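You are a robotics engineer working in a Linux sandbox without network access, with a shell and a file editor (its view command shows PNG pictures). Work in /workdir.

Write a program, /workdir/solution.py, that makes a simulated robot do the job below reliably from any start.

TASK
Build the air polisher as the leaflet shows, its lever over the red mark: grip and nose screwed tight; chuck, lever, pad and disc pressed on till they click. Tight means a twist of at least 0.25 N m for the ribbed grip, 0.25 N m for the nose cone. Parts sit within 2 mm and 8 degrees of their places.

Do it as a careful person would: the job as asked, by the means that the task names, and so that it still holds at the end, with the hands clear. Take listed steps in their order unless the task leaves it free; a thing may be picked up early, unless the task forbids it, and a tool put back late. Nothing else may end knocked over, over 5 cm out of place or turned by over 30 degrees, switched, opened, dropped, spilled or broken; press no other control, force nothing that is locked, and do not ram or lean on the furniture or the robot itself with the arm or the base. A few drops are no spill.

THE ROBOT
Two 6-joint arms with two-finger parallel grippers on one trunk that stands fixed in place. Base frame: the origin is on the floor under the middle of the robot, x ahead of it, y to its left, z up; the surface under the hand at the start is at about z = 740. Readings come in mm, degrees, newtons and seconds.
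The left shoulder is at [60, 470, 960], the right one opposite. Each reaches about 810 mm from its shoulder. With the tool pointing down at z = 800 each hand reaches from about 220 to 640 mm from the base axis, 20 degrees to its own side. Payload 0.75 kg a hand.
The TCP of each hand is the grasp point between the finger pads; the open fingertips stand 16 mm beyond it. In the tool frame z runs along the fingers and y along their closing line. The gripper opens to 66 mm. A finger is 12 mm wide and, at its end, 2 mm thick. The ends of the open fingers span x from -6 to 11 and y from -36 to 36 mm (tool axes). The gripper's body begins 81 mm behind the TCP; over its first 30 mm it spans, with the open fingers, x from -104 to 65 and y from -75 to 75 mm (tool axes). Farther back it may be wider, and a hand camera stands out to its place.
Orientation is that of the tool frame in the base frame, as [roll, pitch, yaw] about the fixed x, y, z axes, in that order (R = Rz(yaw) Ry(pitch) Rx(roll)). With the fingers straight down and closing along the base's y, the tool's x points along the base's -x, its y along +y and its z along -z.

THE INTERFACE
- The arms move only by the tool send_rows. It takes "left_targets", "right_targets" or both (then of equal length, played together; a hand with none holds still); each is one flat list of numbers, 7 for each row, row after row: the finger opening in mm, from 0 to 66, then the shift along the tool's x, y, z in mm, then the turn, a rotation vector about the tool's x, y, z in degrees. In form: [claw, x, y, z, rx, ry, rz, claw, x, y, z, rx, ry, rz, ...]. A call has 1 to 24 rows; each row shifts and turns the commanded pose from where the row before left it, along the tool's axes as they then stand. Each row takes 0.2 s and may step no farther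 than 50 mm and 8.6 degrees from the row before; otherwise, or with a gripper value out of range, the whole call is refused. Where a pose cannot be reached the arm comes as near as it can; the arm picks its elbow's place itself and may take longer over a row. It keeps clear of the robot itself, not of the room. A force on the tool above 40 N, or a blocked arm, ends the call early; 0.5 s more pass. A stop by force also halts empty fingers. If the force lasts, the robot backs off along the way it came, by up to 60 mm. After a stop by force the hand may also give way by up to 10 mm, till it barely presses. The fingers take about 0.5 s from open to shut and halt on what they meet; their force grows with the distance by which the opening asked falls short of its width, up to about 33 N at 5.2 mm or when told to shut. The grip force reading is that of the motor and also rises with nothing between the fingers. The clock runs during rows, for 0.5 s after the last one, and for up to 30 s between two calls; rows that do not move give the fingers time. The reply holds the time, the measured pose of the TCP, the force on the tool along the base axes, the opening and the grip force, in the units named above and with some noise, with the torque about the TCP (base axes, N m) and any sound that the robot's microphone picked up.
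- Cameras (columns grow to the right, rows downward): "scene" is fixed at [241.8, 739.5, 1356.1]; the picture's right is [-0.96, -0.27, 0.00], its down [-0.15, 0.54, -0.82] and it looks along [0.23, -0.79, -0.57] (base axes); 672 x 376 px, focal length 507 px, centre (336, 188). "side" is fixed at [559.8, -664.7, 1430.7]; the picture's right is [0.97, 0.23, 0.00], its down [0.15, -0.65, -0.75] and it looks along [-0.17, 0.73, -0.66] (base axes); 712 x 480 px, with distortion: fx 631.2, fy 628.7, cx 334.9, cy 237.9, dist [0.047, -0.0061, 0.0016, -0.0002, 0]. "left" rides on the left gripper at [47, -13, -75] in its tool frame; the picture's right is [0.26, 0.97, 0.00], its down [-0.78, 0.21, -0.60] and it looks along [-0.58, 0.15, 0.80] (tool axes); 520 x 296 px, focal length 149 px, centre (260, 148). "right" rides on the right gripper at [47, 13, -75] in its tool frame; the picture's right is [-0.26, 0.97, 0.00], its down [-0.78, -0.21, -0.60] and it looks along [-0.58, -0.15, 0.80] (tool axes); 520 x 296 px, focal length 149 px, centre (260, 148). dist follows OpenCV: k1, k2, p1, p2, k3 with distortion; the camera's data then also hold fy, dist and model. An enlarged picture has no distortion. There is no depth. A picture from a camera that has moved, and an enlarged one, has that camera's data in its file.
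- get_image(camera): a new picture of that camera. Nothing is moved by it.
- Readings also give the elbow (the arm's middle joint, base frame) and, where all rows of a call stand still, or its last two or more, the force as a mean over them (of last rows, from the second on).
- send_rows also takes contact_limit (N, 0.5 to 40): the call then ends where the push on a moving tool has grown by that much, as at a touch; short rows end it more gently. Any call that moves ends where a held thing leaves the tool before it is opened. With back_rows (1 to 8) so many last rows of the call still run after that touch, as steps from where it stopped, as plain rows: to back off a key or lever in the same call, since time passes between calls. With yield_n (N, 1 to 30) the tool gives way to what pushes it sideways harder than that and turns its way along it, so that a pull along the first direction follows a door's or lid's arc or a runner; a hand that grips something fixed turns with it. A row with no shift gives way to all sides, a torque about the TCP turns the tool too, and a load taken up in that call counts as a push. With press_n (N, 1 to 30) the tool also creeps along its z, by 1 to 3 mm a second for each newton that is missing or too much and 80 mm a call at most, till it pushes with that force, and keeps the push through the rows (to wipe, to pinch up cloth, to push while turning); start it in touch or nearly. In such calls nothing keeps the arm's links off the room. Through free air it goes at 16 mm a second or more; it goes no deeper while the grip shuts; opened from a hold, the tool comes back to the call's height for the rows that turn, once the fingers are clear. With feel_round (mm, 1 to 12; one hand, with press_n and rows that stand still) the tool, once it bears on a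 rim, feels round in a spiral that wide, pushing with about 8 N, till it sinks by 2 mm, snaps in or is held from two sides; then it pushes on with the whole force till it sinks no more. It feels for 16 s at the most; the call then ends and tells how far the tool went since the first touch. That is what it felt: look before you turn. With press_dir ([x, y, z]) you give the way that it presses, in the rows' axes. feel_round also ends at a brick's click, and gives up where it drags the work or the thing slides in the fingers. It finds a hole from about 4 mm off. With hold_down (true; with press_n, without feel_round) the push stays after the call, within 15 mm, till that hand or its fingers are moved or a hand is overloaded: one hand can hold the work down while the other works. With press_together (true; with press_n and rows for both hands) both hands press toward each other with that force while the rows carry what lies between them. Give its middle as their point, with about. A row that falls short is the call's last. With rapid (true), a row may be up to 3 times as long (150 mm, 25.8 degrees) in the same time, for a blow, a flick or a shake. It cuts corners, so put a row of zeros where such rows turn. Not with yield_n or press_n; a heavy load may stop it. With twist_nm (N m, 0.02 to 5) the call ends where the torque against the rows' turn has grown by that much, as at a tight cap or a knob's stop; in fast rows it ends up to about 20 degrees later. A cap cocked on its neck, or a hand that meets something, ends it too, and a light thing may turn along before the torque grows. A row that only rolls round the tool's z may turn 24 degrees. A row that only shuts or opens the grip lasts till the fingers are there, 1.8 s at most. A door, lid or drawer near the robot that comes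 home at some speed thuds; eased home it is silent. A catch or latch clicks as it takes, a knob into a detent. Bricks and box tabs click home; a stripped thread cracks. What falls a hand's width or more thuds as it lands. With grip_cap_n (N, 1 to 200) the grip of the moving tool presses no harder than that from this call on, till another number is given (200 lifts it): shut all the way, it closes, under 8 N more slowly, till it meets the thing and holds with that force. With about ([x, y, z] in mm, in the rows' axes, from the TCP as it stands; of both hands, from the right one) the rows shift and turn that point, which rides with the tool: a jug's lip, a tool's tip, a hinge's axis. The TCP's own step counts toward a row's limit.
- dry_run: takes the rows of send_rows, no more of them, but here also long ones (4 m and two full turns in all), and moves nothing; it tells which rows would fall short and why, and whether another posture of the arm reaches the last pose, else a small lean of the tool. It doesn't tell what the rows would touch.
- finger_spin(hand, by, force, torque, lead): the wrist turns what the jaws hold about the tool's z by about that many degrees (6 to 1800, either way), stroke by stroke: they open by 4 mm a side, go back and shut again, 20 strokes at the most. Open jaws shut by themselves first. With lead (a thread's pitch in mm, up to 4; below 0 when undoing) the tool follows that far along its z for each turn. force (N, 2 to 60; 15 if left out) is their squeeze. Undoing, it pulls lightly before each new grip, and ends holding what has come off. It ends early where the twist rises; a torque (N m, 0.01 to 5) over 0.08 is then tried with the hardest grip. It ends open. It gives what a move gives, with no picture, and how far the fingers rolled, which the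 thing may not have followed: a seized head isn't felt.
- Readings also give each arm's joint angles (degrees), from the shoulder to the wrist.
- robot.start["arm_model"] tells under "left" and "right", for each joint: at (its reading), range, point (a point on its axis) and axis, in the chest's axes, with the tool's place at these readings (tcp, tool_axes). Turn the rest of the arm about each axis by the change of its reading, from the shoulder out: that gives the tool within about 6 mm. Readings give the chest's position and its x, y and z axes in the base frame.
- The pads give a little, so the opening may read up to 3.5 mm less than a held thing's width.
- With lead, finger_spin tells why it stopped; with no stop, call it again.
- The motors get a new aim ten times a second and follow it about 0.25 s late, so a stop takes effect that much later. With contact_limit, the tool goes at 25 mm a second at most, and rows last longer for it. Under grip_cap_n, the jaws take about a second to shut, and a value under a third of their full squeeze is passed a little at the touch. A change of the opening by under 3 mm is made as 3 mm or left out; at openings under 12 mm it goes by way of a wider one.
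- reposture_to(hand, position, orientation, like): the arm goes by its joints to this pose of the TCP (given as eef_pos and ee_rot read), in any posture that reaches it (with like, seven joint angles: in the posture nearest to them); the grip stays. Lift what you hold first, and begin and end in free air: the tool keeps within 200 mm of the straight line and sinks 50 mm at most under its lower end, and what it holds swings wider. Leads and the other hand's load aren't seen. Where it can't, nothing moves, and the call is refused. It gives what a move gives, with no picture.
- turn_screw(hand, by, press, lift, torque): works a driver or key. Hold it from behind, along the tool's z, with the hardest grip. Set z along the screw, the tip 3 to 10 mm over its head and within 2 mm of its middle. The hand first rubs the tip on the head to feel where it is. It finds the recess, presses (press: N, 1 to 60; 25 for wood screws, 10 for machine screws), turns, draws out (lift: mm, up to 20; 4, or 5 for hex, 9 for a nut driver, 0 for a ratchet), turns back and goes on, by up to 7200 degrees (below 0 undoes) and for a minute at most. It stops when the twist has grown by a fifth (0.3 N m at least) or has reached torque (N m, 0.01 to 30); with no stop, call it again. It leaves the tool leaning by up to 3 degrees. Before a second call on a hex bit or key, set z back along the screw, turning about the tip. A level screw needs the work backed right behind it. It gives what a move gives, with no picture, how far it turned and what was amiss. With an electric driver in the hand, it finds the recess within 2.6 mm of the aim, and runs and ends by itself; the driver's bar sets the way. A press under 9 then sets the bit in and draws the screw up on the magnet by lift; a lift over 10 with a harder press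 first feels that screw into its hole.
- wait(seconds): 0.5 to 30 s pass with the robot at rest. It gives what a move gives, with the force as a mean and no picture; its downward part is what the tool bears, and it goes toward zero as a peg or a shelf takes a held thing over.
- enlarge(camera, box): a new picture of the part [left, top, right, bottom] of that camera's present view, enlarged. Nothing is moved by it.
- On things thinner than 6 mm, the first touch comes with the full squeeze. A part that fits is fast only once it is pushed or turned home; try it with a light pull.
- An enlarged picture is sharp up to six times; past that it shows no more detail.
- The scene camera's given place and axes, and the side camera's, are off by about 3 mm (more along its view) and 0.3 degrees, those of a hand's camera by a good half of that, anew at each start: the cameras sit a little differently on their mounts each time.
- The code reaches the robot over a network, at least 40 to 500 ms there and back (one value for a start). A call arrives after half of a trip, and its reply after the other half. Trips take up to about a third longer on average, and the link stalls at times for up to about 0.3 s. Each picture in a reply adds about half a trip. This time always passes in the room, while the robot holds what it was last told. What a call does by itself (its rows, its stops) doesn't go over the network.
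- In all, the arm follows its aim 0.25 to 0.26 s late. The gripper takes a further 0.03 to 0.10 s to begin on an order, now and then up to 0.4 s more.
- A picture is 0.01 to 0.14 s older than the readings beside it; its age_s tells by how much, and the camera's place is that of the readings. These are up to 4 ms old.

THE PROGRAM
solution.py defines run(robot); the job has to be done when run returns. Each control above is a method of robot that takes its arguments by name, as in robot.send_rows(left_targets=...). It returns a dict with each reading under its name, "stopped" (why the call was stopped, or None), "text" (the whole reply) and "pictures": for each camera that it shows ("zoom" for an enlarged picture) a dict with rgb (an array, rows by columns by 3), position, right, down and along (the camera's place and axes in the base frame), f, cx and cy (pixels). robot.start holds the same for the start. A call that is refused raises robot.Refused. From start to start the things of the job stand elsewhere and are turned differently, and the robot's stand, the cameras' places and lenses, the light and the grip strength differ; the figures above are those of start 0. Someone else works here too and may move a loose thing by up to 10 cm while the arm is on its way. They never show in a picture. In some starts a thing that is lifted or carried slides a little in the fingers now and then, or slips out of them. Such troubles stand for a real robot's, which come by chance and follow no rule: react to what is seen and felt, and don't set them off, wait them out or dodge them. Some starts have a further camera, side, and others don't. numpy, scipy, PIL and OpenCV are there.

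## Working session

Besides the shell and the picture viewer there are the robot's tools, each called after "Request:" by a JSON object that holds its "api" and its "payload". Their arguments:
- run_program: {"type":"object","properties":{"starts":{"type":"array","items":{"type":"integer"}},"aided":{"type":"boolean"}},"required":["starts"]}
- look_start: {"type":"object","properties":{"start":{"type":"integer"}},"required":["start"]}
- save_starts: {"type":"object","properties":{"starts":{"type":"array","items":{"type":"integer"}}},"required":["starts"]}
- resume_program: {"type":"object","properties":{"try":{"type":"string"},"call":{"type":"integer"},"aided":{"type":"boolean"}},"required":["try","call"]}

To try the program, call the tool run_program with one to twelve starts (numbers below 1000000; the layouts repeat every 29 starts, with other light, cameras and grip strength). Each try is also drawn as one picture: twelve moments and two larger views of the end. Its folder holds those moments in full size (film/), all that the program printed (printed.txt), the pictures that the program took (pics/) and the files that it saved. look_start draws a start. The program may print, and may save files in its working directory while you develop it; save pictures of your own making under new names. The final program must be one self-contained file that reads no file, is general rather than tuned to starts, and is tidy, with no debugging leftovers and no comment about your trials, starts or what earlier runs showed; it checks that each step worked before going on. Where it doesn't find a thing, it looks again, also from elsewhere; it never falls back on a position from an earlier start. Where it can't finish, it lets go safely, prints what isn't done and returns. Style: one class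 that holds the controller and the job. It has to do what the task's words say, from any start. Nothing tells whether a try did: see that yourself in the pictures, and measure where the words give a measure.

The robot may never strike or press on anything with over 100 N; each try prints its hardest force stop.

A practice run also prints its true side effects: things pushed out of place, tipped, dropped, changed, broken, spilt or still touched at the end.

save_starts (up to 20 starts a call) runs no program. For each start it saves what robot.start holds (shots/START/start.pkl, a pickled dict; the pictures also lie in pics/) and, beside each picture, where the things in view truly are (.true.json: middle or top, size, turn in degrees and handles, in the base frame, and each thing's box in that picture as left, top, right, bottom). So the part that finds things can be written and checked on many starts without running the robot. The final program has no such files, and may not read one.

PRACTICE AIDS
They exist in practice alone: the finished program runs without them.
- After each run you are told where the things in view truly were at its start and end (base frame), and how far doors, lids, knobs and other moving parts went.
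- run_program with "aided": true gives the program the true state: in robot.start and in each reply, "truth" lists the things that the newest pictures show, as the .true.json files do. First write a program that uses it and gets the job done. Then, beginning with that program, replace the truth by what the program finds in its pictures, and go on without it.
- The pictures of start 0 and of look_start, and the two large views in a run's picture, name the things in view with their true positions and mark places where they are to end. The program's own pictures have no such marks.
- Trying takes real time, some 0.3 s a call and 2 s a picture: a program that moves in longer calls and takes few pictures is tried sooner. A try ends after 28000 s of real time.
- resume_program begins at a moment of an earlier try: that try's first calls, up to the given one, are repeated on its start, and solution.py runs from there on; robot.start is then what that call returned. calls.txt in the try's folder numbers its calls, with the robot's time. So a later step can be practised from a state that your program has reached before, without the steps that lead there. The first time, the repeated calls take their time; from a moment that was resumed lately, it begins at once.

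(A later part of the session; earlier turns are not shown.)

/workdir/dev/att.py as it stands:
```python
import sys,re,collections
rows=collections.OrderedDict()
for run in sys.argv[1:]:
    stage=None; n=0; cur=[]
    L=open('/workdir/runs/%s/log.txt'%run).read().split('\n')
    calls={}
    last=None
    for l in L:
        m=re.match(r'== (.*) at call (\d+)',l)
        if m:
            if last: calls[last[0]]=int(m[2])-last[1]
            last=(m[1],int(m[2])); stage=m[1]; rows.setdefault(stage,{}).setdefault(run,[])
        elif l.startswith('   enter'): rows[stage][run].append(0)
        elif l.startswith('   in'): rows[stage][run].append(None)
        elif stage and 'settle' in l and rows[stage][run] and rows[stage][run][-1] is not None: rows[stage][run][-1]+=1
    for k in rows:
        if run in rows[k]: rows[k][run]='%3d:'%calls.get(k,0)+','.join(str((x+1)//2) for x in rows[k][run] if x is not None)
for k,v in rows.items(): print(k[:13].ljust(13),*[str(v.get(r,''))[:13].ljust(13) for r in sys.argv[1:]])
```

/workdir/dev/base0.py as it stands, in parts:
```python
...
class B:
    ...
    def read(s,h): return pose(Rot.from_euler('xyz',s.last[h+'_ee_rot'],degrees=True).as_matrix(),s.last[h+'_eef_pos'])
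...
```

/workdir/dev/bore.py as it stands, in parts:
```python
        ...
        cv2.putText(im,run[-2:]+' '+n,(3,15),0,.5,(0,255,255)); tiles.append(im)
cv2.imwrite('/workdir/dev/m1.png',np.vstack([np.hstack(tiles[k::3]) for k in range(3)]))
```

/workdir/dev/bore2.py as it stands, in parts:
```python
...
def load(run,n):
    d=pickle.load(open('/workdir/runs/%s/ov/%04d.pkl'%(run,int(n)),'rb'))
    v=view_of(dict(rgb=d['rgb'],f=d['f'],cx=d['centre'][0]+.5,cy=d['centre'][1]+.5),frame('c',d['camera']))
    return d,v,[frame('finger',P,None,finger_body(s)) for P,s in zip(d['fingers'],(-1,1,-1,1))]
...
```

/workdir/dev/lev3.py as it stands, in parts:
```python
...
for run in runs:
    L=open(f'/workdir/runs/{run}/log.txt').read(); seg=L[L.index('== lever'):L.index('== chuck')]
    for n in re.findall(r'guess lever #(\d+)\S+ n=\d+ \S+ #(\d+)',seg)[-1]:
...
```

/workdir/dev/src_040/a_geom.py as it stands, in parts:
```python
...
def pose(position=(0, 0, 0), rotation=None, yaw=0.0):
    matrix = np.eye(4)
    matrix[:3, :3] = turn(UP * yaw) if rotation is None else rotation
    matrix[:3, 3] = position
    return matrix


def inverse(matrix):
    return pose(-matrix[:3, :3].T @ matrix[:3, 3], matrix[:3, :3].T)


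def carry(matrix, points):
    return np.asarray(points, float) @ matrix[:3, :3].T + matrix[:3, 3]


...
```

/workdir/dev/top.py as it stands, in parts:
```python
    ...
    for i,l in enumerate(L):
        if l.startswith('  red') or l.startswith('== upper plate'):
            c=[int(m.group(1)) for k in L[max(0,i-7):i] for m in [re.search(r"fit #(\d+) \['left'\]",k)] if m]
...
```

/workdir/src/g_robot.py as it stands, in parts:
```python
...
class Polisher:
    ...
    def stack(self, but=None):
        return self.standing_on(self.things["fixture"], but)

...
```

Request:
{"api": "run_program", "payload": {"starts": [69,70,31,35,36,38,44,46]}}

```text
start 69: the program ran to its end; ended at 2110 s after 1432 calls; force stops 0; side effects: none; picture: runs/041_start69/film.png
truly, at the start (base frame, mm): tail head middle [465.0, -116.0, 771.0], turned -107.0 degrees; exhaust ring middle [419.0, -248.0, 760.0], turned -107.0 degrees; locating pin middle [475.0, 121.0, 779.0], turned -111.0 degrees; ball bearing middle [353.0, 231.0, 762.0], turned -111.0 degrees; end plate middle [382.0, 300.0, 760.0], turned -111.0 degrees; ball bearing middle [403.0, 212.0, 762.0], turned -111.0 degrees; end plate middle [451.0, 273.0, 760.0], turned -111.0 degrees; motor cylinder middle [522.0, 245.0, 776.0], turned -111.0 degrees; rotor middle [493.0, 177.0, 796.0], turned -111.0 degrees; vane middle [332.0, 177.0, 765.0], turned -111.0 degrees; vane middle [365.0, 164.0, 765.0], turned -111.0 degrees; vane middle [399.0, 151.0, 765.0], turned -111.0 degrees; vane middle [432.0, 138.0, 765.0], turned -111.0 degrees; shaft spacer middle [446.0, 195.0, 764.0], turned -111.0 degrees; ribbed grip middle [565.0, -290.0, 794.0], turned -107.0 degrees; nose cone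 middle [532.0, -179.0, 771.0], turned -107.0 degrees
truly, at the end (base frame, mm): tail head middle [487.0, 0.0, 776.0], turned -91.0 degrees; exhaust ring middle [495.0, 0.0, 791.0], turned -116.0 degrees; locating pin middle [514.0, 0.0, 824.0], turned -103.0 degrees; ball bearing middle [495.0, 0.0, 805.0], turned -101.0 degrees; end plate middle [494.0, 0.0, 807.0], turned -91.0 degrees; ball bearing middle [495.0, 0.0, 857.0], turned -109.0 degrees; end plate middle [495.0, 0.0, 855.0], turned -91.0 degrees; motor cylinder middle [495.0, 0.0, 831.0], turned -90.0 degrees; rotor middle [495.0, 0.0, 851.0], turned 2.0 degrees; vane middle [495.0, -12.0, 831.0], turned 92.0 degrees; vane middle [494.0, 11.0, 831.0], turned -89.0 degrees; vane middle [484.0, -1.0, 831.0], turned 2.0 degrees; shaft spacer middle [495.0, 0.0, 871.0], turned -125.0 degrees; ribbed grip middle [495.0, 0.0, 833.0], turned -100.0 degrees; nose cone middle [495.0, 0.0, 875.0], turned -103.0 degrees; chuck middle [495.0, 0.0, 904.0], turned -93.0 degrees
done ['disc'] calls 1432 real 3905

start 70: the program ran to its end; ended at 2020 s after 1387 calls; force stops 0; side effects: none; picture: runs/041_start70/film.png
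truly, at the start (base frame, mm): tail head middle [366.0, -123.0, 771.0], turned -97.0 degrees; exhaust ring middle [345.0, -261.0, 760.0], turned -97.0 degrees; locating pin middle [477.0, 133.0, 779.0], turned -94.0 degrees; ball bearing middle [328.0, 203.0, 762.0], turned -94.0 degrees; end plate middle [335.0, 276.0, 760.0], turned -94.0 degrees; ball bearing middle [381.0, 199.0, 762.0], turned -94.0 degrees; end plate middle [409.0, 271.0, 760.0], turned -94.0 degrees; motor cylinder middle [485.0, 265.0, 776.0], turned -94.0 degrees; rotor middle [477.0, 191.0, 796.0], turned -94.0 degrees; vane middle [323.0, 145.0, 765.0], turned -94.0 degrees; vane middle [359.0, 142.0, 765.0], turned -94.0 degrees; vane middle [395.0, 139.0, 765.0], turned -94.0 degrees; vane middle [431.0, 137.0, 765.0], turned -94.0 degrees; shaft spacer middle [427.0, 195.0, 764.0], turned -94.0 degrees; ribbed grip middle [496.0, -276.0, 794.0], turned -97.0 degrees; nose cone middle [444.0, -173.0, 771.0], turned -97.0 degrees
truly, at the end (base frame, mm): tail head middle [488.0, 0.0, 776.0], turned -89.0 degrees; exhaust ring middle [495.0, 0.0, 791.0], turned -134.0 degrees; locating pin middle [515.0, 0.0, 824.0], turned -119.0 degrees; ball bearing middle [495.0, 0.0, 805.0], turned -139.0 degrees; end plate middle [495.0, 0.0, 807.0], turned -91.0 degrees; ball bearing middle [495.0, 0.0, 857.0], turned -112.0 degrees; end plate middle [495.0, 0.0, 855.0], turned -93.0 degrees; motor cylinder middle [495.0, 0.0, 831.0], turned -91.0 degrees; rotor middle [495.0, 0.0, 851.0], turned 3.0 degrees; shaft spacer middle [495.0, 0.0, 871.0], turned -125.0 degrees; ribbed grip middle [495.0, 0.0, 833.0], turned -131.0 degrees; nose cone middle [495.0, 0.0, 875.0], turned -88.0 degrees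; chuck middle [495.0, 0.0, 904.0], turned -113.0 degrees; backing pad middle [495.0, 0.0, 923.0], turned -94.0 degrees; fleece disc middle [495.0, 0.0, 941.0], turned -135.0 degrees; paddle lever middle [454.0, 0.0, 816.0], turned -90.0 degrees
done ['disc'] calls 1387 real 4321

start 31: the program ran to its end; ended at 2078 s after 1387 calls; force stops 0; side effects: none; picture: runs/041_start31/film.png
truly, at the start (base frame, mm): tail head middle [457.0, -143.0, 771.0], turned -102.0 degrees; exhaust ring middle [423.0, -279.0, 760.0], turned -102.0 degrees; locating pin middle [600.0, 126.0, 779.0], turned -93.0 degrees; ball bearing middle [448.0, 191.0, 762.0], turned -93.0 degrees; end plate middle [454.0, 265.0, 760.0], turned -93.0 degrees; ball bearing middle [502.0, 188.0, 762.0], turned -93.0 degrees; end plate middle [528.0, 261.0, 760.0], turned -93.0 degrees; motor cylinder middle [603.0, 258.0, 776.0], turned -93.0 degrees; rotor middle [598.0, 184.0, 796.0], turned -93.0 degrees; vane middle [446.0, 133.0, 765.0], turned -93.0 degrees; vane middle [482.0, 131.0, 765.0], turned -93.0 degrees; vane middle [518.0, 130.0, 765.0], turned -93.0 degrees; vane middle [554.0, 128.0, 765.0], turned -93.0 degrees; shaft spacer middle [548.0, 186.0, 764.0], turned -93.0 degrees; ribbed grip middle [573.0, -307.0, 794.0], turned -102.0 degrees; nose cone middle [530.0, -200.0, 771.0], turned -102.0 degrees
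truly, at the end (base frame, mm): tail head middle [488.0, 0.0, 776.0], turned -90.0 degrees; exhaust ring middle [496.0, 1.0, 791.0], turned -104.0 degrees; locating pin middle [515.0, 0.0, 824.0], turned -91.0 degrees; ball bearing middle [495.0, 0.0, 805.0], turned -133.0 degrees; end plate middle [495.0, 0.0, 807.0], turned -91.0 degrees; ball bearing middle [495.0, 0.0, 857.0], turned -120.0 degrees; end plate middle [495.0, 0.0, 855.0], turned -94.0 degrees; motor cylinder middle [495.0, 0.0, 831.0], turned -93.0 degrees; rotor middle [495.0, 0.0, 851.0], turned -3.0 degrees; vane middle [494.0, -11.0, 831.0], turned 87.0 degrees; vane middle [505.0, -1.0, 831.0], turned 177.0 degrees; vane middle [496.0, 11.0, 831.0], turned -93.0 degrees; vane middle [484.0, 1.0, 831.0], turned -3.0 degrees; shaft spacer middle [495.0, 0.0, 871.0], turned -111.0 degrees; ribbed grip middle [495.0, 0.0, 833.0], turned -89.0 degrees; nose cone middle [495.0, 0.0, 875.0], turned -94.0 degrees
done ['disc'] calls 1387 real 4545

start 35: the program ran to its end; ended at 2266 s after 1323 calls; force stops 0; side effects: none; picture: runs/041_start35/film.png
truly, at the start (base frame, mm): tail head middle [431.0, -137.0, 771.0], turned -70.0 degrees; exhaust ring middle [473.0, -270.0, 760.0], turned -70.0 degrees; locating pin middle [596.0, 160.0, 779.0], turned -82.0 degrees; ball bearing middle [436.0, 197.0, 762.0], turned -82.0 degrees; end plate middle [428.0, 271.0, 760.0], turned -82.0 degrees; ball bearing middle [489.0, 204.0, 762.0], turned -82.0 degrees; end plate middle [501.0, 281.0, 760.0], turned -82.0 degrees; motor cylinder middle [577.0, 291.0, 776.0], turned -82.0 degrees; rotor middle [584.0, 217.0, 796.0], turned -82.0 degrees; vane middle [444.0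, 140.0, 765.0], turned -82.0 degrees; vane middle [479.0, 145.0, 765.0], turned -82.0 degrees; vane middle [515.0, 149.0, 765.0], turned -82.0 degrees; vane middle [551.0, 154.0, 765.0], turned -82.0 degrees; shaft spacer middle [535.0, 211.0, 764.0], turned -82.0 degrees; ribbed grip middle [615.0, -215.0, 794.0], turned -70.0 degrees; nose cone middle [523.0, -146.0, 771.0], turned -70.0 degrees
truly, at the end (base frame, mm): tail head middle [488.0, 0.0, 776.0], turned -90.0 degrees; exhaust ring middle [495.0, 0.0, 791.0], turned -75.0 degrees; locating pin middle [515.0, 0.0, 824.0], turned -100.0 degrees; ball bearing middle [495.0, 0.0, 805.0], turned -90.0 degrees; end plate middle [495.0, 0.0, 807.0], turned -90.0 degrees; ball bearing middle [495.0, 0.0, 857.0], turned -96.0 degrees; end plate middle [496.0, 0.0, 855.0], turned -88.0 degrees; motor cylinder middle [496.0, 0.0, 831.0], turned -91.0 degrees; rotor middle [496.0, 1.0, 851.0], turned 3.0 degrees; vane middle [496.0, -10.0, 831.0], turned 93.0 degrees; vane middle [505.0, 1.0, 831.0], turned -177.0 degrees; vane middle [495.0, 11.0, 831.0], turned -87.0 degrees; vane middle [484.0, 0.0, 831.0], turned 3.0 degrees; shaft spacer middle [496.0, 0.0, 871.0], turned -94.0 degrees; ribbed grip middle [495.0, 0.0, 833.0], turned -67.0 degrees; nose cone middle [495.0, 0.0, 875.0], turned -74.0 degrees
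done ['disc'] calls 1323 real 4825

start 36: the program ran to its end; ended at 2149 s after 1356 calls; force stops 0; side effects: none; picture: runs/041_start36/film.png
truly, at the start (base frame, mm): tail head middle [413.0, -180.0, 771.0], turned -69.0 degrees; exhaust ring middle [459.0, -312.0, 760.0], turned -69.0 degrees; locating pin middle [566.0, 154.0, 779.0], turned -67.0 degrees; ball bearing middle [402.0, 148.0, 762.0], turned -67.0 degrees; end plate middle [375.0, 218.0, 760.0], turned -67.0 degrees; ball bearing middle [451.0, 169.0, 762.0], turned -67.0 degrees; end plate middle [443.0, 246.0, 760.0], turned -67.0 degrees; motor cylinder middle [513.0, 275.0, 776.0], turned -67.0 degrees; rotor middle [540.0, 206.0, 796.0], turned -67.0 degrees; vane middle [424.0, 95.0, 765.0], turned -67.0 degrees; vane middle [457.0, 109.0, 765.0], turned -67.0 degrees; vane middle [490.0, 123.0, 765.0], turned -67.0 degrees; vane middle [524.0, 136.0, 765.0], turned -67.0 degrees; shaft spacer middle [494.0, 187.0, 764.0], turned -67.0 degrees; ribbed grip middle [600.0, -254.0, 794.0], turned -69.0 degrees; nose cone middle [505.0, -187.0, 771.0], turned -69.0 degrees
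truly, at the end (base frame, mm): tail head middle [488.0, 0.0, 776.0], turned -90.0 degrees; exhaust ring middle [495.0, 0.0, 791.0], turned -65.0 degrees; locating pin middle [515.0, -1.0, 824.0], turned -129.0 degrees; ball bearing middle [495.0, -1.0, 805.0], turned -57.0 degrees; end plate middle [495.0, 0.0, 807.0], turned -91.0 degrees; ball bearing middle [495.0, -1.0, 857.0], turned -71.0 degrees; end plate middle [495.0, -1.0, 855.0], turned -89.0 degrees; motor cylinder middle [495.0, 0.0, 831.0], turned -91.0 degrees; rotor middle [495.0, -1.0, 851.0], turned 1.0 degrees; vane middle [495.0, -13.0, 831.0], turned 91.0 degrees; vane middle [485.0, -1.0, 831.0], turned 1.0 degrees; shaft spacer middle [495.0, -1.0, 871.0], turned -82.0 degrees; ribbed grip middle [495.0, 0.0, 833.0], turned -58.0 degrees; nose cone middle [495.0, 0.0, 875.0], turned -59.0 degrees; chuck middle [495.0, -1.0, 904.0], turned -56.0 degrees; backing pad middle [495.0, -1.0, 923.0], turned -56.0 degrees
done ['disc'] calls 1356 real 4261

start 38: the program ran to its end; ended at 2239 s after 1387 calls; force stops 0; side effects: none; picture: runs/041_start38/film.png
truly, at the start (base frame, mm): tail head middle [387.0, -117.0, 771.0], turned -83.0 degrees; exhaust ring middle [400.0, -256.0, 760.0], turned -83.0 degrees; locating pin middle [491.0, 131.0, 779.0], turned -92.0 degrees; ball bearing middle [339.0, 194.0, 762.0], turned -92.0 degrees; end plate middle [343.0, 268.0, 760.0], turned -92.0 degrees; ball bearing middle [393.0, 192.0, 762.0], turned -92.0 degrees; end plate middle [417.0, 266.0, 760.0], turned -92.0 degrees; motor cylinder middle [493.0, 263.0, 776.0], turned -92.0 degrees; rotor middle [489.0, 189.0, 796.0], turned -92.0 degrees; vane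 middle [337.0, 136.0, 765.0], turned -92.0 degrees; vane middle [373.0, 135.0, 765.0], turned -92.0 degrees; vane middle [409.0, 134.0, 765.0], turned -92.0 degrees; vane middle [445.0, 133.0, 765.0], turned -92.0 degrees; shaft spacer middle [439.0, 191.0, 764.0], turned -92.0 degrees; ribbed grip middle [550.0, -233.0, 794.0], turned -83.0 degrees; nose cone middle [475.0, -146.0, 771.0], turned -83.0 degrees
truly, at the end (base frame, mm): tail head middle [488.0, 0.0, 776.0], turned -90.0 degrees; exhaust ring middle [496.0, 0.0, 791.0], turned -45.0 degrees; locating pin middle [515.0, 0.0, 824.0], turned -116.0 degrees; ball bearing middle [495.0, 0.0, 805.0], turned -77.0 degrees; end plate middle [496.0, 0.0, 807.0], turned -90.0 degrees; ball bearing middle [495.0, 0.0, 857.0], turned -88.0 degrees; end plate middle [495.0, 0.0, 855.0], turned -90.0 degrees; motor cylinder middle [496.0, 0.0, 831.0], turned -91.0 degrees; rotor middle [495.0, 0.0, 851.0], turned 1.0 degrees; vane middle [496.0, -11.0, 831.0], turned 91.0 degrees; vane middle [506.0, 0.0, 831.0], turned 1.0 degrees; vane middle [495.0, 11.0, 831.0], turned -89.0 degrees; vane middle [485.0, 0.0, 831.0], turned 1.0 degrees; shaft spacer middle [495.0, 0.0, 871.0], turned -108.0 degrees; ribbed grip middle [495.0, 0.0, 833.0], turned -79.0 degrees; nose cone middle [495.0, 0.0, 875.0], turned -86.0 degrees
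done ['disc'] calls 1387 real 4192

start 44: the program ran to its end; ended at 2336 s after 1424 calls; force stops 0; side effects: none; picture: runs/041_start44/film.png
truly, at the start (base frame, mm): tail head middle [346.0, -136.0, 771.0], turned -92.0 degrees; exhaust ring middle [336.0, -276.0, 760.0], turned -92.0 degrees; locating pin middle [628.0, 120.0, 779.0], turned -86.0 degrees; ball bearing middle [471.0, 168.0, 762.0], turned -86.0 degrees; end plate middle [468.0, 242.0, 760.0], turned -86.0 degrees; ball bearing middle [525.0, 172.0, 762.0], turned -86.0 degrees; end plate middle [542.0, 247.0, 760.0], turned -86.0 degrees; motor cylinder middle [618.0, 252.0, 776.0], turned -86.0 degrees; rotor middle [621.0, 178.0, 796.0], turned -86.0 degrees; vane middle [475.0, 110.0, 765.0], turned -86.0 degrees; vane middle [511.0, 113.0, 765.0], turned -86.0 degrees; vane middle [546.0, 115.0, 765.0], turned -86.0 degrees; vane middle [582.0, 117.0, 765.0], turned -86.0 degrees; shaft spacer middle [571.0, 174.0, 764.0], turned -86.0 degrees; ribbed grip middle [488.0, -278.0, 794.0], turned -92.0 degrees; nose cone middle [427.0, -180.0, 771.0], turned -92.0 degrees
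truly, at the end (base frame, mm): tail head middle [488.0, 0.0, 776.0], turned -90.0 degrees; exhaust ring middle [495.0, 1.0, 791.0], turned -23.0 degrees; locating pin middle [515.0, 0.0, 824.0], turned -112.0 degrees; ball bearing middle [495.0, 0.0, 805.0], turned -101.0 degrees; end plate middle [495.0, 0.0, 807.0], turned -90.0 degrees; ball bearing middle [495.0, 0.0, 857.0], turned -97.0 degrees; end plate middle [495.0, 0.0, 855.0], turned -90.0 degrees; motor cylinder middle [495.0, 0.0, 831.0], turned -88.0 degrees; rotor middle [495.0, 0.0, 851.0], turned -1.0 degrees; vane middle [494.0, -9.0, 831.0], turned 89.0 degrees; vane middle [505.0, 0.0, 831.0], turned 179.0 degrees; vane middle [495.0, 11.0, 831.0], turned -91.0 degrees; vane middle [484.0, 0.0, 831.0], turned -1.0 degrees; shaft spacer middle [495.0, 0.0, 871.0], turned -113.0 degrees; ribbed grip middle [495.0, 0.0, 833.0], turned -76.0 degrees; nose cone middle [495.0, 0.0, 875.0], turned -86.0 degrees
done ['disc'] calls 1424 real 4488

start 46: the program ran to its end; ended at 2338 s after 1462 calls; force stops 0; side effects: none; picture: runs/041_start46/film.png
truly, at the start (base frame, mm): tail head middle [440.0, -104.0, 771.0], turned -123.0 degrees; exhaust ring middle [359.0, -219.0, 760.0], turned -123.0 degrees; locating pin middle [514.0, 170.0, 779.0], turned -62.0 degrees; ball bearing middle [351.0, 149.0, 762.0], turned -62.0 degrees; end plate middle [318.0, 215.0, 760.0], turned -62.0 degrees; ball bearing middle [399.0, 174.0, 762.0], turned -62.0 degrees; end plate middle [384.0, 250.0, 760.0], turned -62.0 degrees; motor cylinder middle [451.0, 286.0, 776.0], turned -62.0 degrees; rotor middle [484.0, 219.0, 796.0], turned -62.0 degrees; vane middle [378.0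, 98.0, 765.0], turned -62.0 degrees; vane middle [410.0, 115.0, 765.0], turned -62.0 degrees; vane middle [442.0, 132.0, 765.0], turned -62.0 degrees; vane middle [474.0, 149.0, 765.0], turned -62.0 degrees; shaft spacer middle [440.0, 196.0, 764.0], turned -62.0 degrees; ribbed grip middle [488.0, -299.0, 794.0], turned -123.0 degrees; nose cone middle [487.0, -184.0, 771.0], turned -123.0 degrees
truly, at the end (base frame, mm): tail head middle [488.0, 0.0, 776.0], turned -91.0 degrees; exhaust ring middle [495.0, 0.0, 791.0], turned -84.0 degrees; locating pin middle [515.0, -1.0, 824.0], turned -111.0 degrees; ball bearing middle [495.0, 0.0, 805.0], turned -51.0 degrees; end plate middle [495.0, 0.0, 807.0], turned -94.0 degrees; ball bearing middle [495.0, 0.0, 857.0], turned -86.0 degrees; end plate middle [495.0, -1.0, 855.0], turned -90.0 degrees; motor cylinder middle [495.0, 0.0, 831.0], turned -92.0 degrees; rotor middle [494.0, 0.0, 851.0], turned -90.0 degrees; vane middle [505.0, 0.0, 831.0], turned 180.0 degrees; vane middle [495.0, 10.0, 831.0], turned -90.0 degrees; vane middle [485.0, 0.0, 831.0], turned 0.0 degrees; shaft spacer middle [494.0, 0.0, 871.0], turned -68.0 degrees; ribbed grip middle [495.0, 0.0, 833.0], turned -108.0 degrees; nose cone middle [495.0, 0.0, 875.0], turned -103.0 degrees; chuck middle [494.0, 0.0, 904.0], turned -112.0 degrees
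done ['disc'] calls 1462 real 4808
```

```bash
cd /workdir; python dev/att.py 041_start69 041_start70 041_start31 041_start35 041_start36 041_start38 041_start44 041_start46; for s in 69 70 31 35 36 38 44 46; do echo "== $s"; grep -E "^!!|FOUND|SEEK|PASS|DRAG|placed.*False" runs/041_start$s/log.txt | cut -c1-170; grep -c "heard.*snap" runs/041_start$s/log.txt; cat runs/041_start$s/printed.txt | cut -c1-200| head -20; done
```

```text
survey         12:           12:           12:           12:           12:           12:           12:           12:         
tail           35:1          30:1          36:1          34:1          33:1          37:1          89:1          34:1        
lower bearing  40:1          36:1          42:2          35:1          32:1         106:4          33:1          32:1        
ring           67:3          54:2          40:1          47:1          41:1          37:1          41:1          46:1        
pin            45:1          45:1          37:1          35:1          51:2          40:1          41:1          48:2        
lower plate    70:1,2        67:1,2        47:1,1        42:1,1        52:1,1        56:1,1       107:2,1        53:1,1      
rotor          42:1          39:1          41:1          37:1          47:1          36:1          47:1         135:2,2      
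cylinder       57:1,1        87:1,2        85:4,1        58:1,1        66:2,1        53:1,1        50:1,1        51:1,1      
turn vane 1    24:           23:           25:           26:            7:           22:           25:           22:         
vane 1         43:1          39:1          36:1          37:1          57:2          52:2          35:1          36:1        
turn vane 2    34:           39:           36:           32:           32:           40:           37:           47:         
vane 2         40:1          37:1          39:1          44:1          44:1          46:1          39:1          45:1        
turn vane 3    32:           31:           31:           34:           38:           32:           31:           37:         
vane 3         43:1          35:1          37:1          38:1          39:1          41:1          57:2          44:1        
turn vane 4    42:           36:           47:           35:           41:           55:           49:           37:         
vane 4         38:1          37:1          39:1          36:1          52:2          37:1          39:1          39:1        
upper plate    48:1          45:1          41:1          47:1          41:1          50:1          40:1          42:1        
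upper bearing  58:1,1        54:2,1        51:1,1        52:1,1        48:1,1        54:1,1        46:1,1        43:1,1      
spacer         56:3          35:1          39:1          38:1          53:2          40:1          38:1          44:1        
grip          172:1         176:1         169:1         165:1         184:1         157:1         185:1         175:2        
nose          203:1,2       220:2,1       186:1,1       194:1,1       200:1,1       162:1         188:1,1       226:1,1      
lever          36:1          53:2          62:3          64:2          38:1          72:1          47:2          48:2        
chuck          45:1          46:1          77:2          67:1          43:1          49:2          43:1          65:1        
pad           101:4          61:1          75:2          65:1          62:1          63:2          64:2          63:1        
disc           46:1          47:1          54:2          46:1          40:1          35:1          38:1          35:1        
withdraw        0:            0:            0:            0:            0:            0:            0:            0:         
== 69
  placed lever [-0.18  0.59  2.46] [-1.14 -1.25 -0.24] False tail yaw -2.1
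!! done ['disc'] calls 1432 real 3905
4
done ['disc'] calls 1432 real 3905
== 70
  SEEK cylinder [481. 270. 776.]
  FOUND [465.1 220.6 776.6] tilt 1 61s
!! done ['disc'] calls 1387 real 4321
4
done ['disc'] calls 1387 real 4321
== 31
!! done ['disc'] calls 1387 real 4545
4
done ['disc'] calls 1387 real 4545
== 35
!! done ['disc'] calls 1323 real 4825
4
done ['disc'] calls 1323 real 4825
== 36
  placed lever [-0.6  -0.12  3.47] [-0.88 -3.6  -0.32] False tail yaw -2.8
!! done ['disc'] calls 1356 real 4261
4
done ['disc'] calls 1356 real 4261
== 38
  placed lower bearing [ 0.85 -0.58  2.7 ] [-0.35 -0.52 31.68] False tail yaw -0.1
  placed lever [0.33 0.41 4.41] [-0.27 -0.11 -0.91] False tail yaw -3.2
  placed lever [0.37 0.6  2.41] [-0.48  0.06 -1.84] False tail yaw -0.3
!! done ['disc'] calls 1387 real 4192
4
done ['disc'] calls 1387 real 4192
== 44
!! tail: stopped in row 8 (right hand): the held thing left the tool; the commanded pose is now the measured one; trying again
  SEEK tail [ 345. -137.  870.]
  FOUND [ 335.  -137.7  771.4] tilt 18 101s
!! lower plate: stopped in row 8 (left hand): the held thing left the tool; the commanded pose is now the measured one; trying again
  SEEK lower plate [464. 241. 867.]
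  FOUND [462.9 238.3 760.2] tilt 0 68s
!! done ['disc'] calls 1424 real 4488
4
done ['disc'] calls 1424 real 4488
== 46
!! rotor: something holds the left hand back; trying again
!! rotor: the rotor has turned in the jaws; trying again
  PASS ON
!! rotor: the rotor cannot be passed on; trying again
  SEEK rotor [306.  -4. 790.]
  FOUND [279.6  31.7 755.1] tilt 91 71s
   hold left PASS cost 0.0 lean 90 az 17 world-lean 1 at [ 0.  0. 22.] spot [2.5 0.  7. ] room 20 4s
  PASS ON
  PASSED
!! done ['disc'] calls 1462 real 4808
4
done ['disc'] calls 1462 real 4808
```

View /workdir/runs/041_start69/film.png

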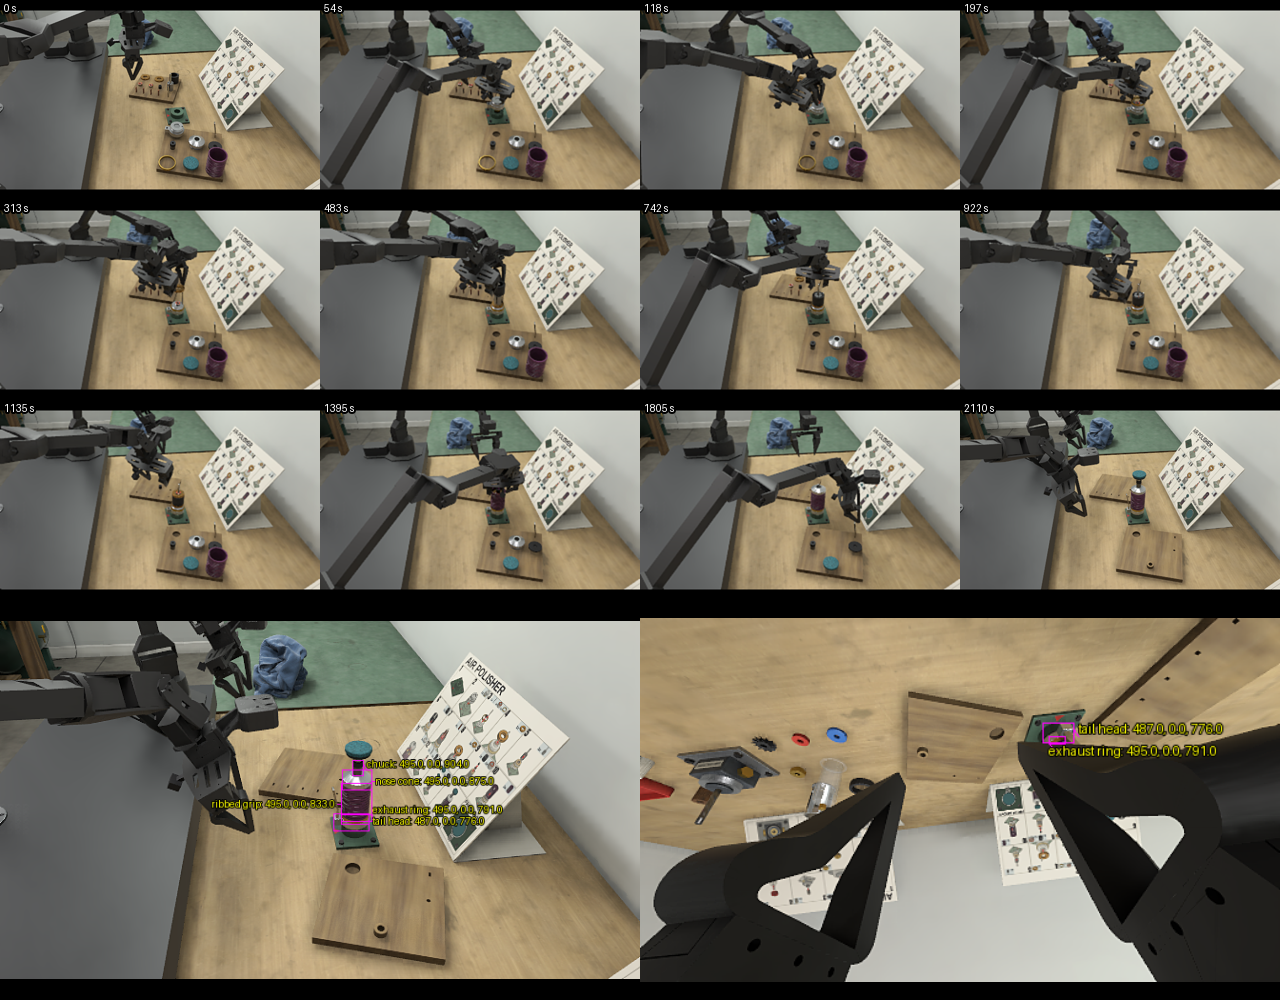

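```bash
cd /workdir && ls shots | head; f=$(ls shots/*/pics/*.true.json | head -1); head -c 1500 $f; echo; ls runs/041_start36; ls runs/041_start36/film; cat dev/harness.py
```

```text
0
1
10
11
12
13
14
15
16
17
{"time_s": 0.0, "things": [{"name": "tail head", "centre": [341.0, -118.0, 771.0], "size": [56.0, 71.0, 53.0], "yaw": -94.0, "tilt": 0, "foot_top_z": [745.0, 798.0], "box": [65, 0, 91, 5]}, {"name": "exhaust ring", "centre": [328.0, -257.0, 760.0], "size": [57.0, 57.0, 8.0], "yaw": -94.0, "tilt": 0, "foot_top_z": [756.0, 764.0]}, {"name": "locating pin", "centre": [533.0, 113.0, 779.0], "size": [5.0, 5.0, 70.0], "yaw": -92.0, "tilt": 0, "foot_top_z": [744.0, 814.0], "box": [207, 124, 216, 139]}, {"name": "ball bearing", "centre": [381.0, 175.0, 762.0], "size": [22.0, 22.0, 12.0], "yaw": -92.0, "tilt": 0, "foot_top_z": [756.0, 768.0], "box": [251, 63, 262, 76]}, {"name": "end plate", "centre": [385.0, 249.0, 760.0], "size": [48.0, 48.0, 8.0], "yaw": -92.0, "tilt": 0, "foot_top_z": [756.0, 764.0], "box": [278, 71, 302, 96]}, {"name": "ball bearing", "centre": [434.0, 174.0, 762.0], "size": [22.0, 22.0, 12.0], "yaw": -92.0, "tilt": 0, "foot_top_z": [756.0, 768.0], "box": [243, 90, 254, 102]}, {"name": "end plate", "centre": [459.0, 247.0, 760.0], "size": [48.0, 48.0, 8.0], "yaw": -92.0, "tilt": 0, "foot_top_z": [756.0, 764.0], "box": [266, 104, 286, 125]}, {"name": "motor cylinder", "centre": [535.0, 245.0, 776.0], "size": [48.0, 48.0, 40.0], "yaw": -92.0, "tilt": 0, "foot_top_z": [756.0, 796.0], "box": [255, 132, 275, 156]}, {"name": "rotor", "centre": [530.0, 171.0, 796.0], "size": [30.0, 30.0, 102.0], "yaw": -92.0, "tilt": 0, "foot_top_z": [745.0, 847.0], "box": [229, 125, 24
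calls.txt
film
film.png
log.txt
ov
pics
printed.txt
snap_chuck.pkl
snap_cylinder.pkl
snap_disc.pkl
snap_grip.pkl
snap_lever.pkl
snap_lower_bearing.pkl
snap_lower_plate.pkl
snap_nose.pkl
snap_pad.pkl
snap_pin.pkl
snap_ring.pkl
snap_rotor.pkl
snap_spacer.pkl
snap_survey.pkl
snap_tail.pkl
snap_turn_vane_1.pkl
snap_turn_vane_2.pkl
snap_turn_vane_3.pkl
snap_turn_vane_4.pkl
snap_upper_bearing.pkl
snap_upper_plate.pkl
snap_vane_1.pkl
snap_vane_2.pkl
snap_vane_3.pkl
snap_vane_4.pkl
solution.py
00_0s.png
01_57s.png
02_106s.png
03_208s.png
04_322s.png
05_498s.png
06_690s.png
07_854s.png
08_1055s.png
09_1440s.png
10_1773s.png
11_2149s.png
# ---- development harness
import pickle, os, time, traceback, sys
np.set_printoptions(precision=2, suppress=True, linewidth=400)
class Counted:
    def __init__(s, robot, n): s.r, s.n, s.start, s.Refused = robot, n, robot.start, robot.Refused
    def __getattr__(s, k):
        f = getattr(s.r, k)
        def call(**a):
            r = f(**a); s.n += 1
            extra = [l for l in r['text'].split('\n') if not l.startswith(('time', 'left_', 'right_', 'chest', 'truth', 'stops so far', 'left joints', 'right joints'))]
            if k not in ('enlarge', 'get_image') and extra: say('   #%d' % s.n, ' | '.join(extra)[:300])
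            return r
        return call
LOG = open('log.txt', 'w')
_print = print
def say(*a):
    _print(*a, file=LOG, flush=True)
def print(*a):
    say('!!', *a)
    if 'trying again' not in str(a[0]): _print(*a)
_agreement = agreement; LAST = []
def agreement(samples):
    r = _agreement(samples); LAST[:] = [samples, r]; return r
class Dev(Polisher):
    quiet = 0
    def draw(self, view, things):
        ss = visible_edges(view, things, self.covers(view))
        if not hasattr(view, 'dev'):
            view.dev = cv2.resize(np.ascontiguousarray(view.rgb[..., ::-1]), None, fx=2, fy=2, interpolation=cv2.INTER_CUBIC)
            os.makedirs('ov', exist_ok=True)
            pickle.dump(dict(rgb=view.rgb, f=view.f, centre=view.centre, camera=world(view.camera), things={k: (t.kind, world(t)) for k, t in self.things.items()},
                         fingers=[world(f) for a in self.arms.values() for f in a.fingers], tools=[world(a.tool) for a in self.arms.values()]), open('ov/%04d.pkl' % view.n, 'wb'))
        for s in ss:
            for p, g in zip(linearise(s, [])[0], _agreement([s])):
                cv2.circle(view.dev, tuple(int(x) for x in np.rint(p * 2 + .5)), 1, (0, 255, 0) if g > .3 else (255, 0, 255), -1)
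        cv2.imwrite('ov/%04d.jpg' % view.n, view.dev, [1, 88])
        a = _agreement(ss)
        return '#%d%s n=%d %.2f' % (view.n, view.hand, len(a), a.mean() if len(a) else 0)
    def names(self, things): return ','.join(t.name for t in things) if len(things) < 3 else things[0].name + '+%d' % (len(things) - 1)
    def fit(self, view, things, *a, **k):
        r = super().fit(view, things, *a, **k)
        if not self.quiet and things: say('      fit', self.names(things), self.draw(view, things), '' if r >= SEEN else 'X %.2f' % r)
        return r
    def adopt(self, outcomes):
        b = super().adopt(outcomes); self.last = (len(outcomes), [o is b for o in outcomes].index(True), [int(o.evidence) for o in outcomes]); return b
    def refit(self, views, things, *a):
        self.quiet += 1
        try: r = super().refit(views, things, *a)
        finally: self.quiet -= 1
        say('      refit', self.names(things), *[self.draw(v, things) for v in views], '' if self.last[0] == len(views) and max(self.last[2]) - min(self.last[2]) < 4 else ('WIDE' if self.last[1] >= len(views) else 'kept%d' % self.last[1], self.last[2]), '' if r >= SEEN else 'X'); return r
    def pick_guess(self, views, root, *a, **k):
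        self.quiet += 1
        try: r = super().pick_guess(views, root, *a, **k)
        finally: self.quiet -= 1
        say('      guess', root.name, *[self.draw(v, self.standing_on(root)) for v in views], self.last[1], self.last[2], 'at', middle(root).round(), 'tilt %.0f yaw %.0f' % (tilt_of(world(root)) / DEG, yaw_of(world(root)) / DEG)); return r
    def look(self, arm, *a):
        v = super().look(arm, *a); v.n = self.robot.n; v.hand = arm.hand[0].upper(); return v
    def settle(self, arm, point, goal, *a, **k):
        n = self.robot.n; r = super().settle(arm, point, goal, *a, **k)
        say('    settle', self.robot.n - n, 'calls', carry(world(arm.tool), point) - goal); return r
    def steer(self, arm, point, goal, *a, **k):
        g = carry(world(arm.tool), point) - goal; super().steer(arm, point, goal, *a, **k)
        say('        steer #%d' % self.robot.n, arm.hand[0], g.round(1), '->', (carry(world(arm.tool), point) - goal).round(1), 'F', self.reply[arm.hand + '_wrist_force'])
    def grip(self, arm, claw, *a, **k):
        r = super().grip(arm, claw, *a, **k); say('    grip #%d' % self.robot.n, arm.hand[0], round(claw, 1), arm.width); return r
    def travel(self, arm, target, *a):
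        super().travel(arm, target, *a); say('    travel #%d' % self.robot.n, arm.hand[0], target[:3, 3].round(), 'off', (world(arm.tool) - target)[:3, 3].round(), 'q', (arm.angles / DEG).round())
    def choose_hold(self, plan):
        t = time.time(); h = super().choose_hold(plan)
        if h is None: return say('   no hold')
        P = world(self.things[plan.name]) @ h.grasp
        say('   hold', h.arm.hand, 'PASS' * h.passing, 'cost %.1f lean %.0f az %.0f world-lean %.0f' % (h.cost, 180 - tilt_of(h.grasp) / DEG, azimuth_of(h.grasp) / DEG, 180 - tilt_of(P) / DEG), 'at', h.held_at, 'spot', h.spot.round(1), 'room', h.room, '%.0fs' % (time.time() - t)); return h
    def see_held(self, arm, views):
        a = arm.held.local; super().see_held(arm, views); b = arm.held.local
        d, r = carry(b, arm.hold.held_at) - carry(a, arm.hold.held_at), turn_of(b @ inverse(a)) / DEG
        if np.abs(d).max() > 1.5 or np.abs(r).max() > 3: say('    SLID', d, r)
    def enter(self, arm, mate):
        say('   enter', mate[1]); super().enter(arm, mate); say('   in', self.height_over(arm, mate))
    def insert(self, arm, plan):
        super().insert(arm, plan); say('   down', (inverse(self.seat_of(plan)) @ world(arm.held))[:3, 3], self.reply[arm.hand + '_wrist_force'])
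    def is_seated(self, plan):
        off = inverse(self.seat_of(plan)) @ world(self.things[plan.name]); r = super().is_seated(plan)
        say('  placed', plan.name, off[:3, 3], turn_of(off) / DEG, r, 'tail yaw %.1f' % (yaw_of(self.things['tail'].local) / DEG)); return r
    def is_sunk(self, *a):
        r = super().is_sunk(*a); say('  sunk', r); return r
    def twist_on(self, arm, plan):
        r = super().twist_on(arm, plan); say('    twist #%d %.2f az %.0f' % (self.robot.n, r, azimuth_of(world(arm.tool)) / DEG), (carry(world(arm.tool), plan.spot) - carry(self.seat_of(plan), plan.held_at)).round(1), self.reply[arm.hand + '_wrist_force']); return r
    def see_lift(self, arm, plan):
        r = super().see_lift(arm, plan); say('   lift %.1f' % r); return r
    def press(self, arm, point, limit):
        a = carry(world(arm.tool), point); n = self.robot.n; super().press(arm, point, limit); say('   press', limit, self.robot.n - n, 'calls', (carry(world(arm.tool), point) - a).round(1), 'clicked', self.clicked)
    def seek(self, part):
        say('  SEEK', part.name, middle(part).round()); t = time.time(); super().seek(part); say('  FOUND', middle(part).round(1), 'tilt %.0f' % (tilt_of(world(part)) / DEG), '%.0fs' % (time.time() - t))
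    def drag(self, part):
        a = middle(part); say('  DRAG', a.round()); super().drag(part); say('  DRAGGED to', middle(part).round())
    def pass_on(self, giver):
        say('  PASS ON'); r = super().pass_on(giver); say('  PASSED'); return r
def run(robot):
    t0 = time.time(); name = None
    if RESUME:
        n, state = pickle.load(open(RESUME, 'rb')); job = Dev.__new__(Dev); job.__dict__.update(state); job.robot = Counted(robot, n)
        job.__dict__.setdefault('sightings', [])
        for t in job.things.values(): t.form = SHAPES[t.kind]
    else:
        job = Dev(Counted(robot, 0)); job.done = []
    def snap(name):
        job.done.append(name)
        pickle.dump((job.robot.n, {k: v for k, v in job.__dict__.items() if k != 'robot'}), open('snap_%s.pkl' % name.replace(' ', '_'), 'wb'))
    job.mark = None
    try:
        for name, stage in job.stages():
            name = name.replace('finding the parts', 'survey').replace('turning the slot for', 'turn')
            if UNTIL in job.done: break
            if name in job.done: continue
            say('== %s at call %d, time %.0f, real %.0f' % (name, job.robot.n, job.reply['time'], time.time() - t0))
            if not job.persist(name, stage):
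                print('GAVE UP', name); break
            snap(name)
            if name == 'survey':
                say('   offsets', *[(a.offsets / DEG).round(1) for a in job.arms.values()])
                for k in ('left board', 'right board', 'fixture'): say('  ', k, world(job.things[k])[:3, 3], round(yaw_of(world(job.things[k])) / DEG, 1))
        if AFTER: AFTER(job)
        if UNTIL == 'all': say('== withdraw at call', job.robot.n); job.persist('withdraw', job.withdraw)
    except Exception:
        print('FAILED in', name, traceback.format_exc()[-700:])
    print('done', job.done[-1:], 'calls', job.robot.n, 'real', round(time.time() - t0))
AFTER = None
```

View /workdir/dev/leaf.png

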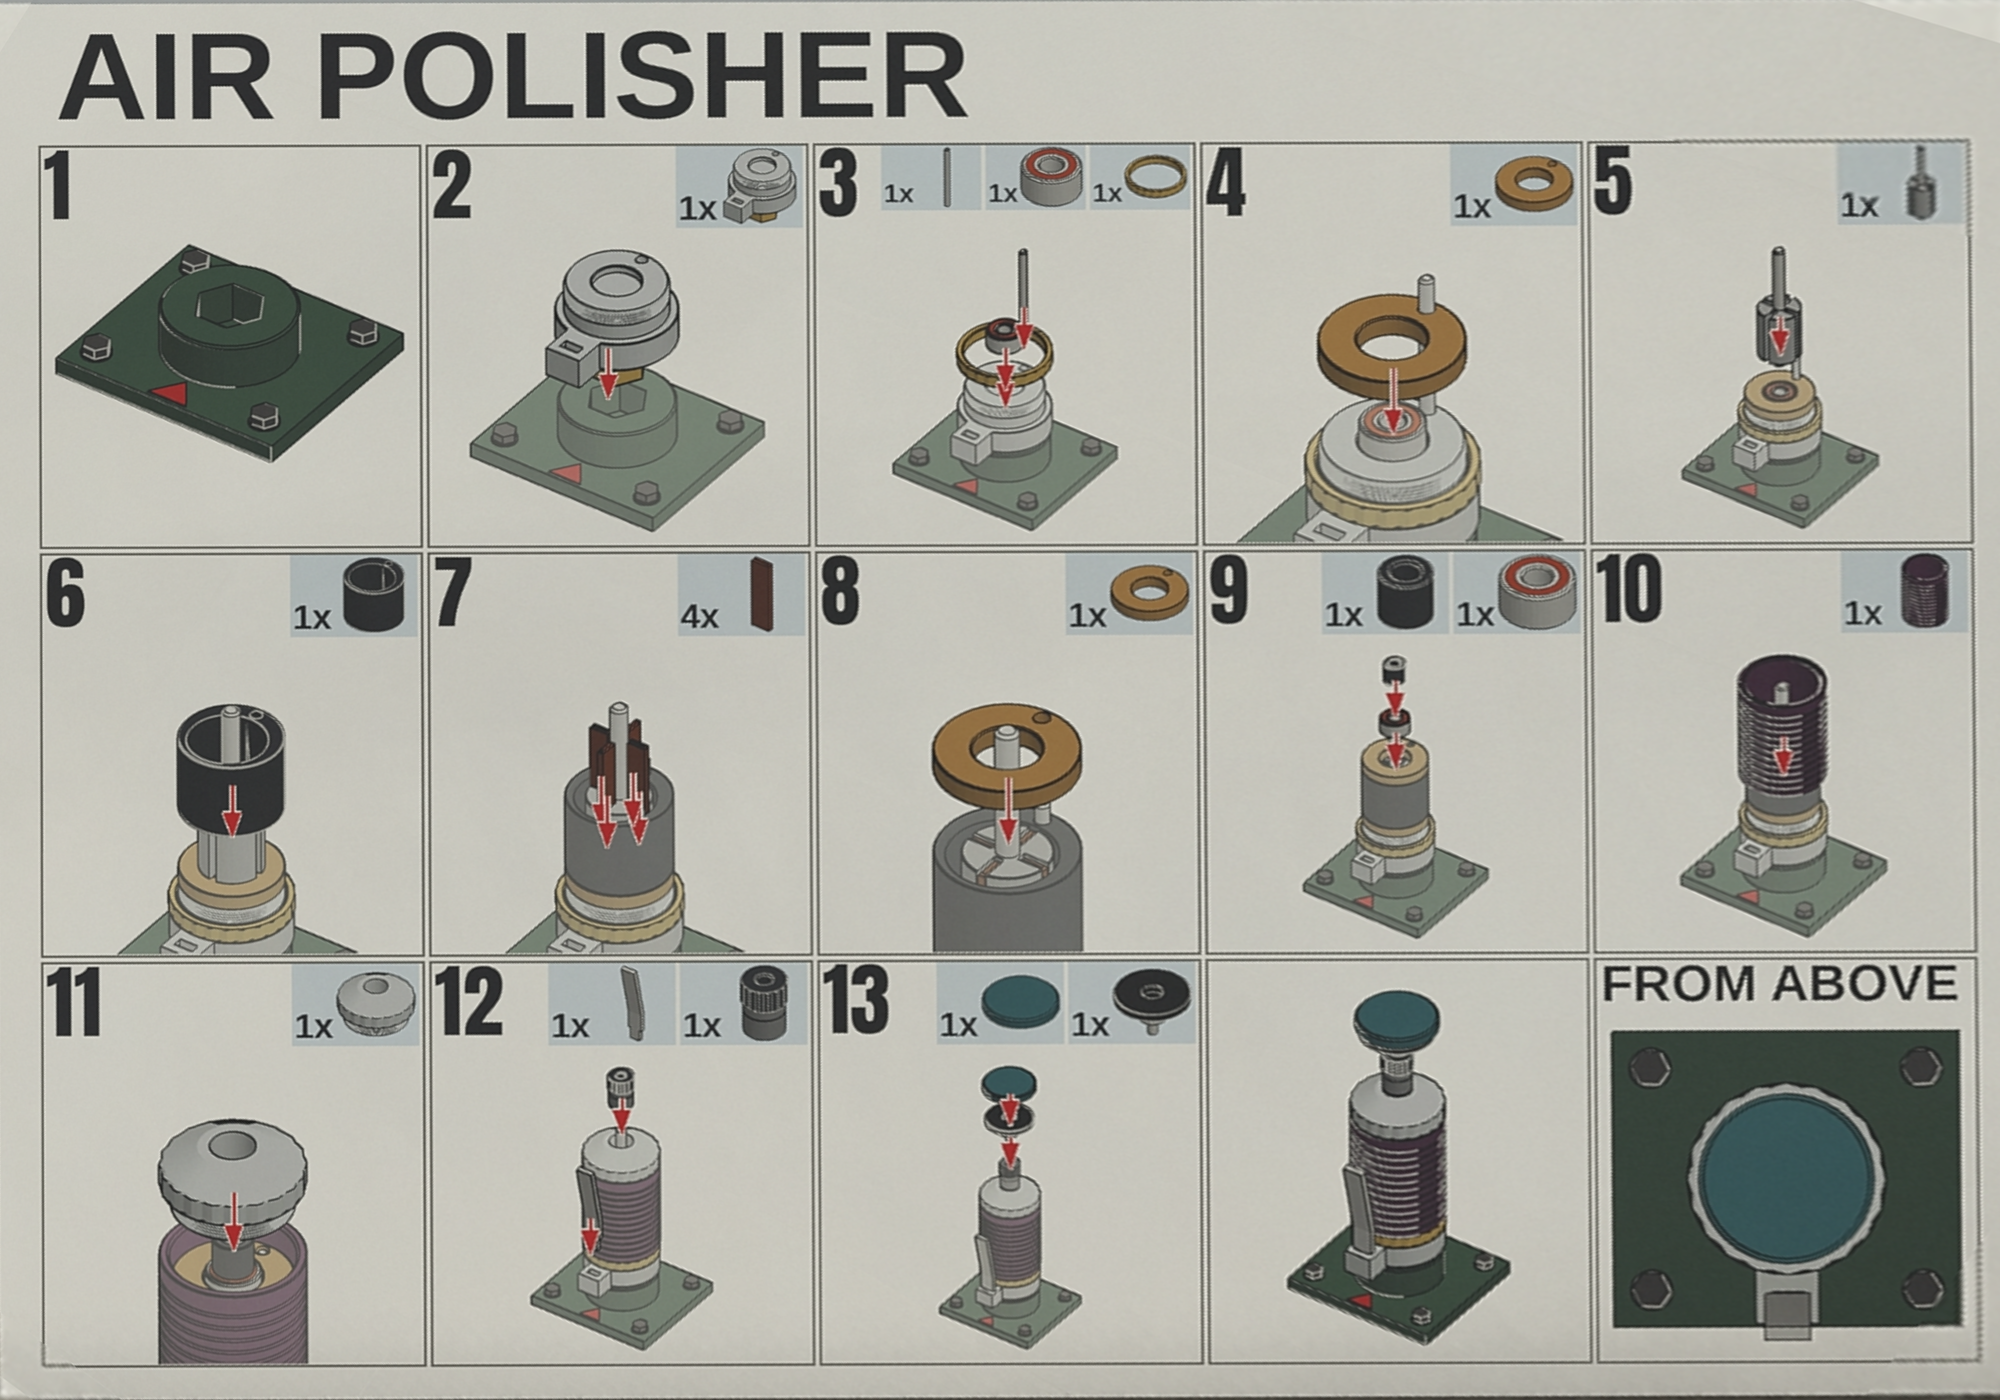

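```bash
cd /workdir && cat > dev/vanes.py <<'E'
import sys, re, pickle, numpy as np, cv2
exec(''.join(open('src/%s.py' % n).read() for n in ('a_geom',)))
tiles = []
for run in sys.argv[1:]:
    L = open(f'runs/{run}/log.txt').read()
    seg = L[L.index('== vane 4'):L.index('== upper plate')]
    ns = re.findall(r'fit \S+( \S+)? #(\d+)[LR]', seg[:seg.rindex('sunk')])[-2:]
    row = []
    for _, n in ns:
        d = pickle.load(open(f'runs/{run}/ov/{int(n):04d}.pkl', 'rb'))
        R = d['things']['rotor'][1]; T = d['things']['tail'][1]
        g = np.stack(np.meshgrid(np.linspace(-25, 25, 300), np.linspace(25, -25, 300)), -1).reshape(-1, 2)
        P = carry(pose(carry(R, (0, 0, 39.5)), T[:3, :3]), np.c_[g, np.zeros(len(g))])
        loc = carry(inverse(d['camera']), P); px = (loc[:, :2] / loc[:, 2:] * d['f'] + d['centre']).reshape(300, 300, 2).astype(np.float32)
        im = cv2.remap(np.ascontiguousarray(d['rgb'][..., ::-1]), px[..., 0], px[..., 1], cv2.INTER_CUBIC)
        im = np.clip(im * 1.5, 0, 255).astype(np.uint8)
        cv2.putText(im, run[4:], (3, 14), 0, .5, (0, 255, 255)); row.append(im)
    tiles.append(np.hstack(row))
while len(tiles) % 2: tiles.append(tiles[0] * 0)
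cv2.imwrite('dev/m1.png', np.vstack([np.hstack(tiles[i:i + 2]) for i in range(0, len(tiles), 2)]))
E
python dev/vanes.py 041_start69 041_start70 041_start31 041_start35 041_start36 041_start38 041_start44 041_start46
```

```text
(no output)
```

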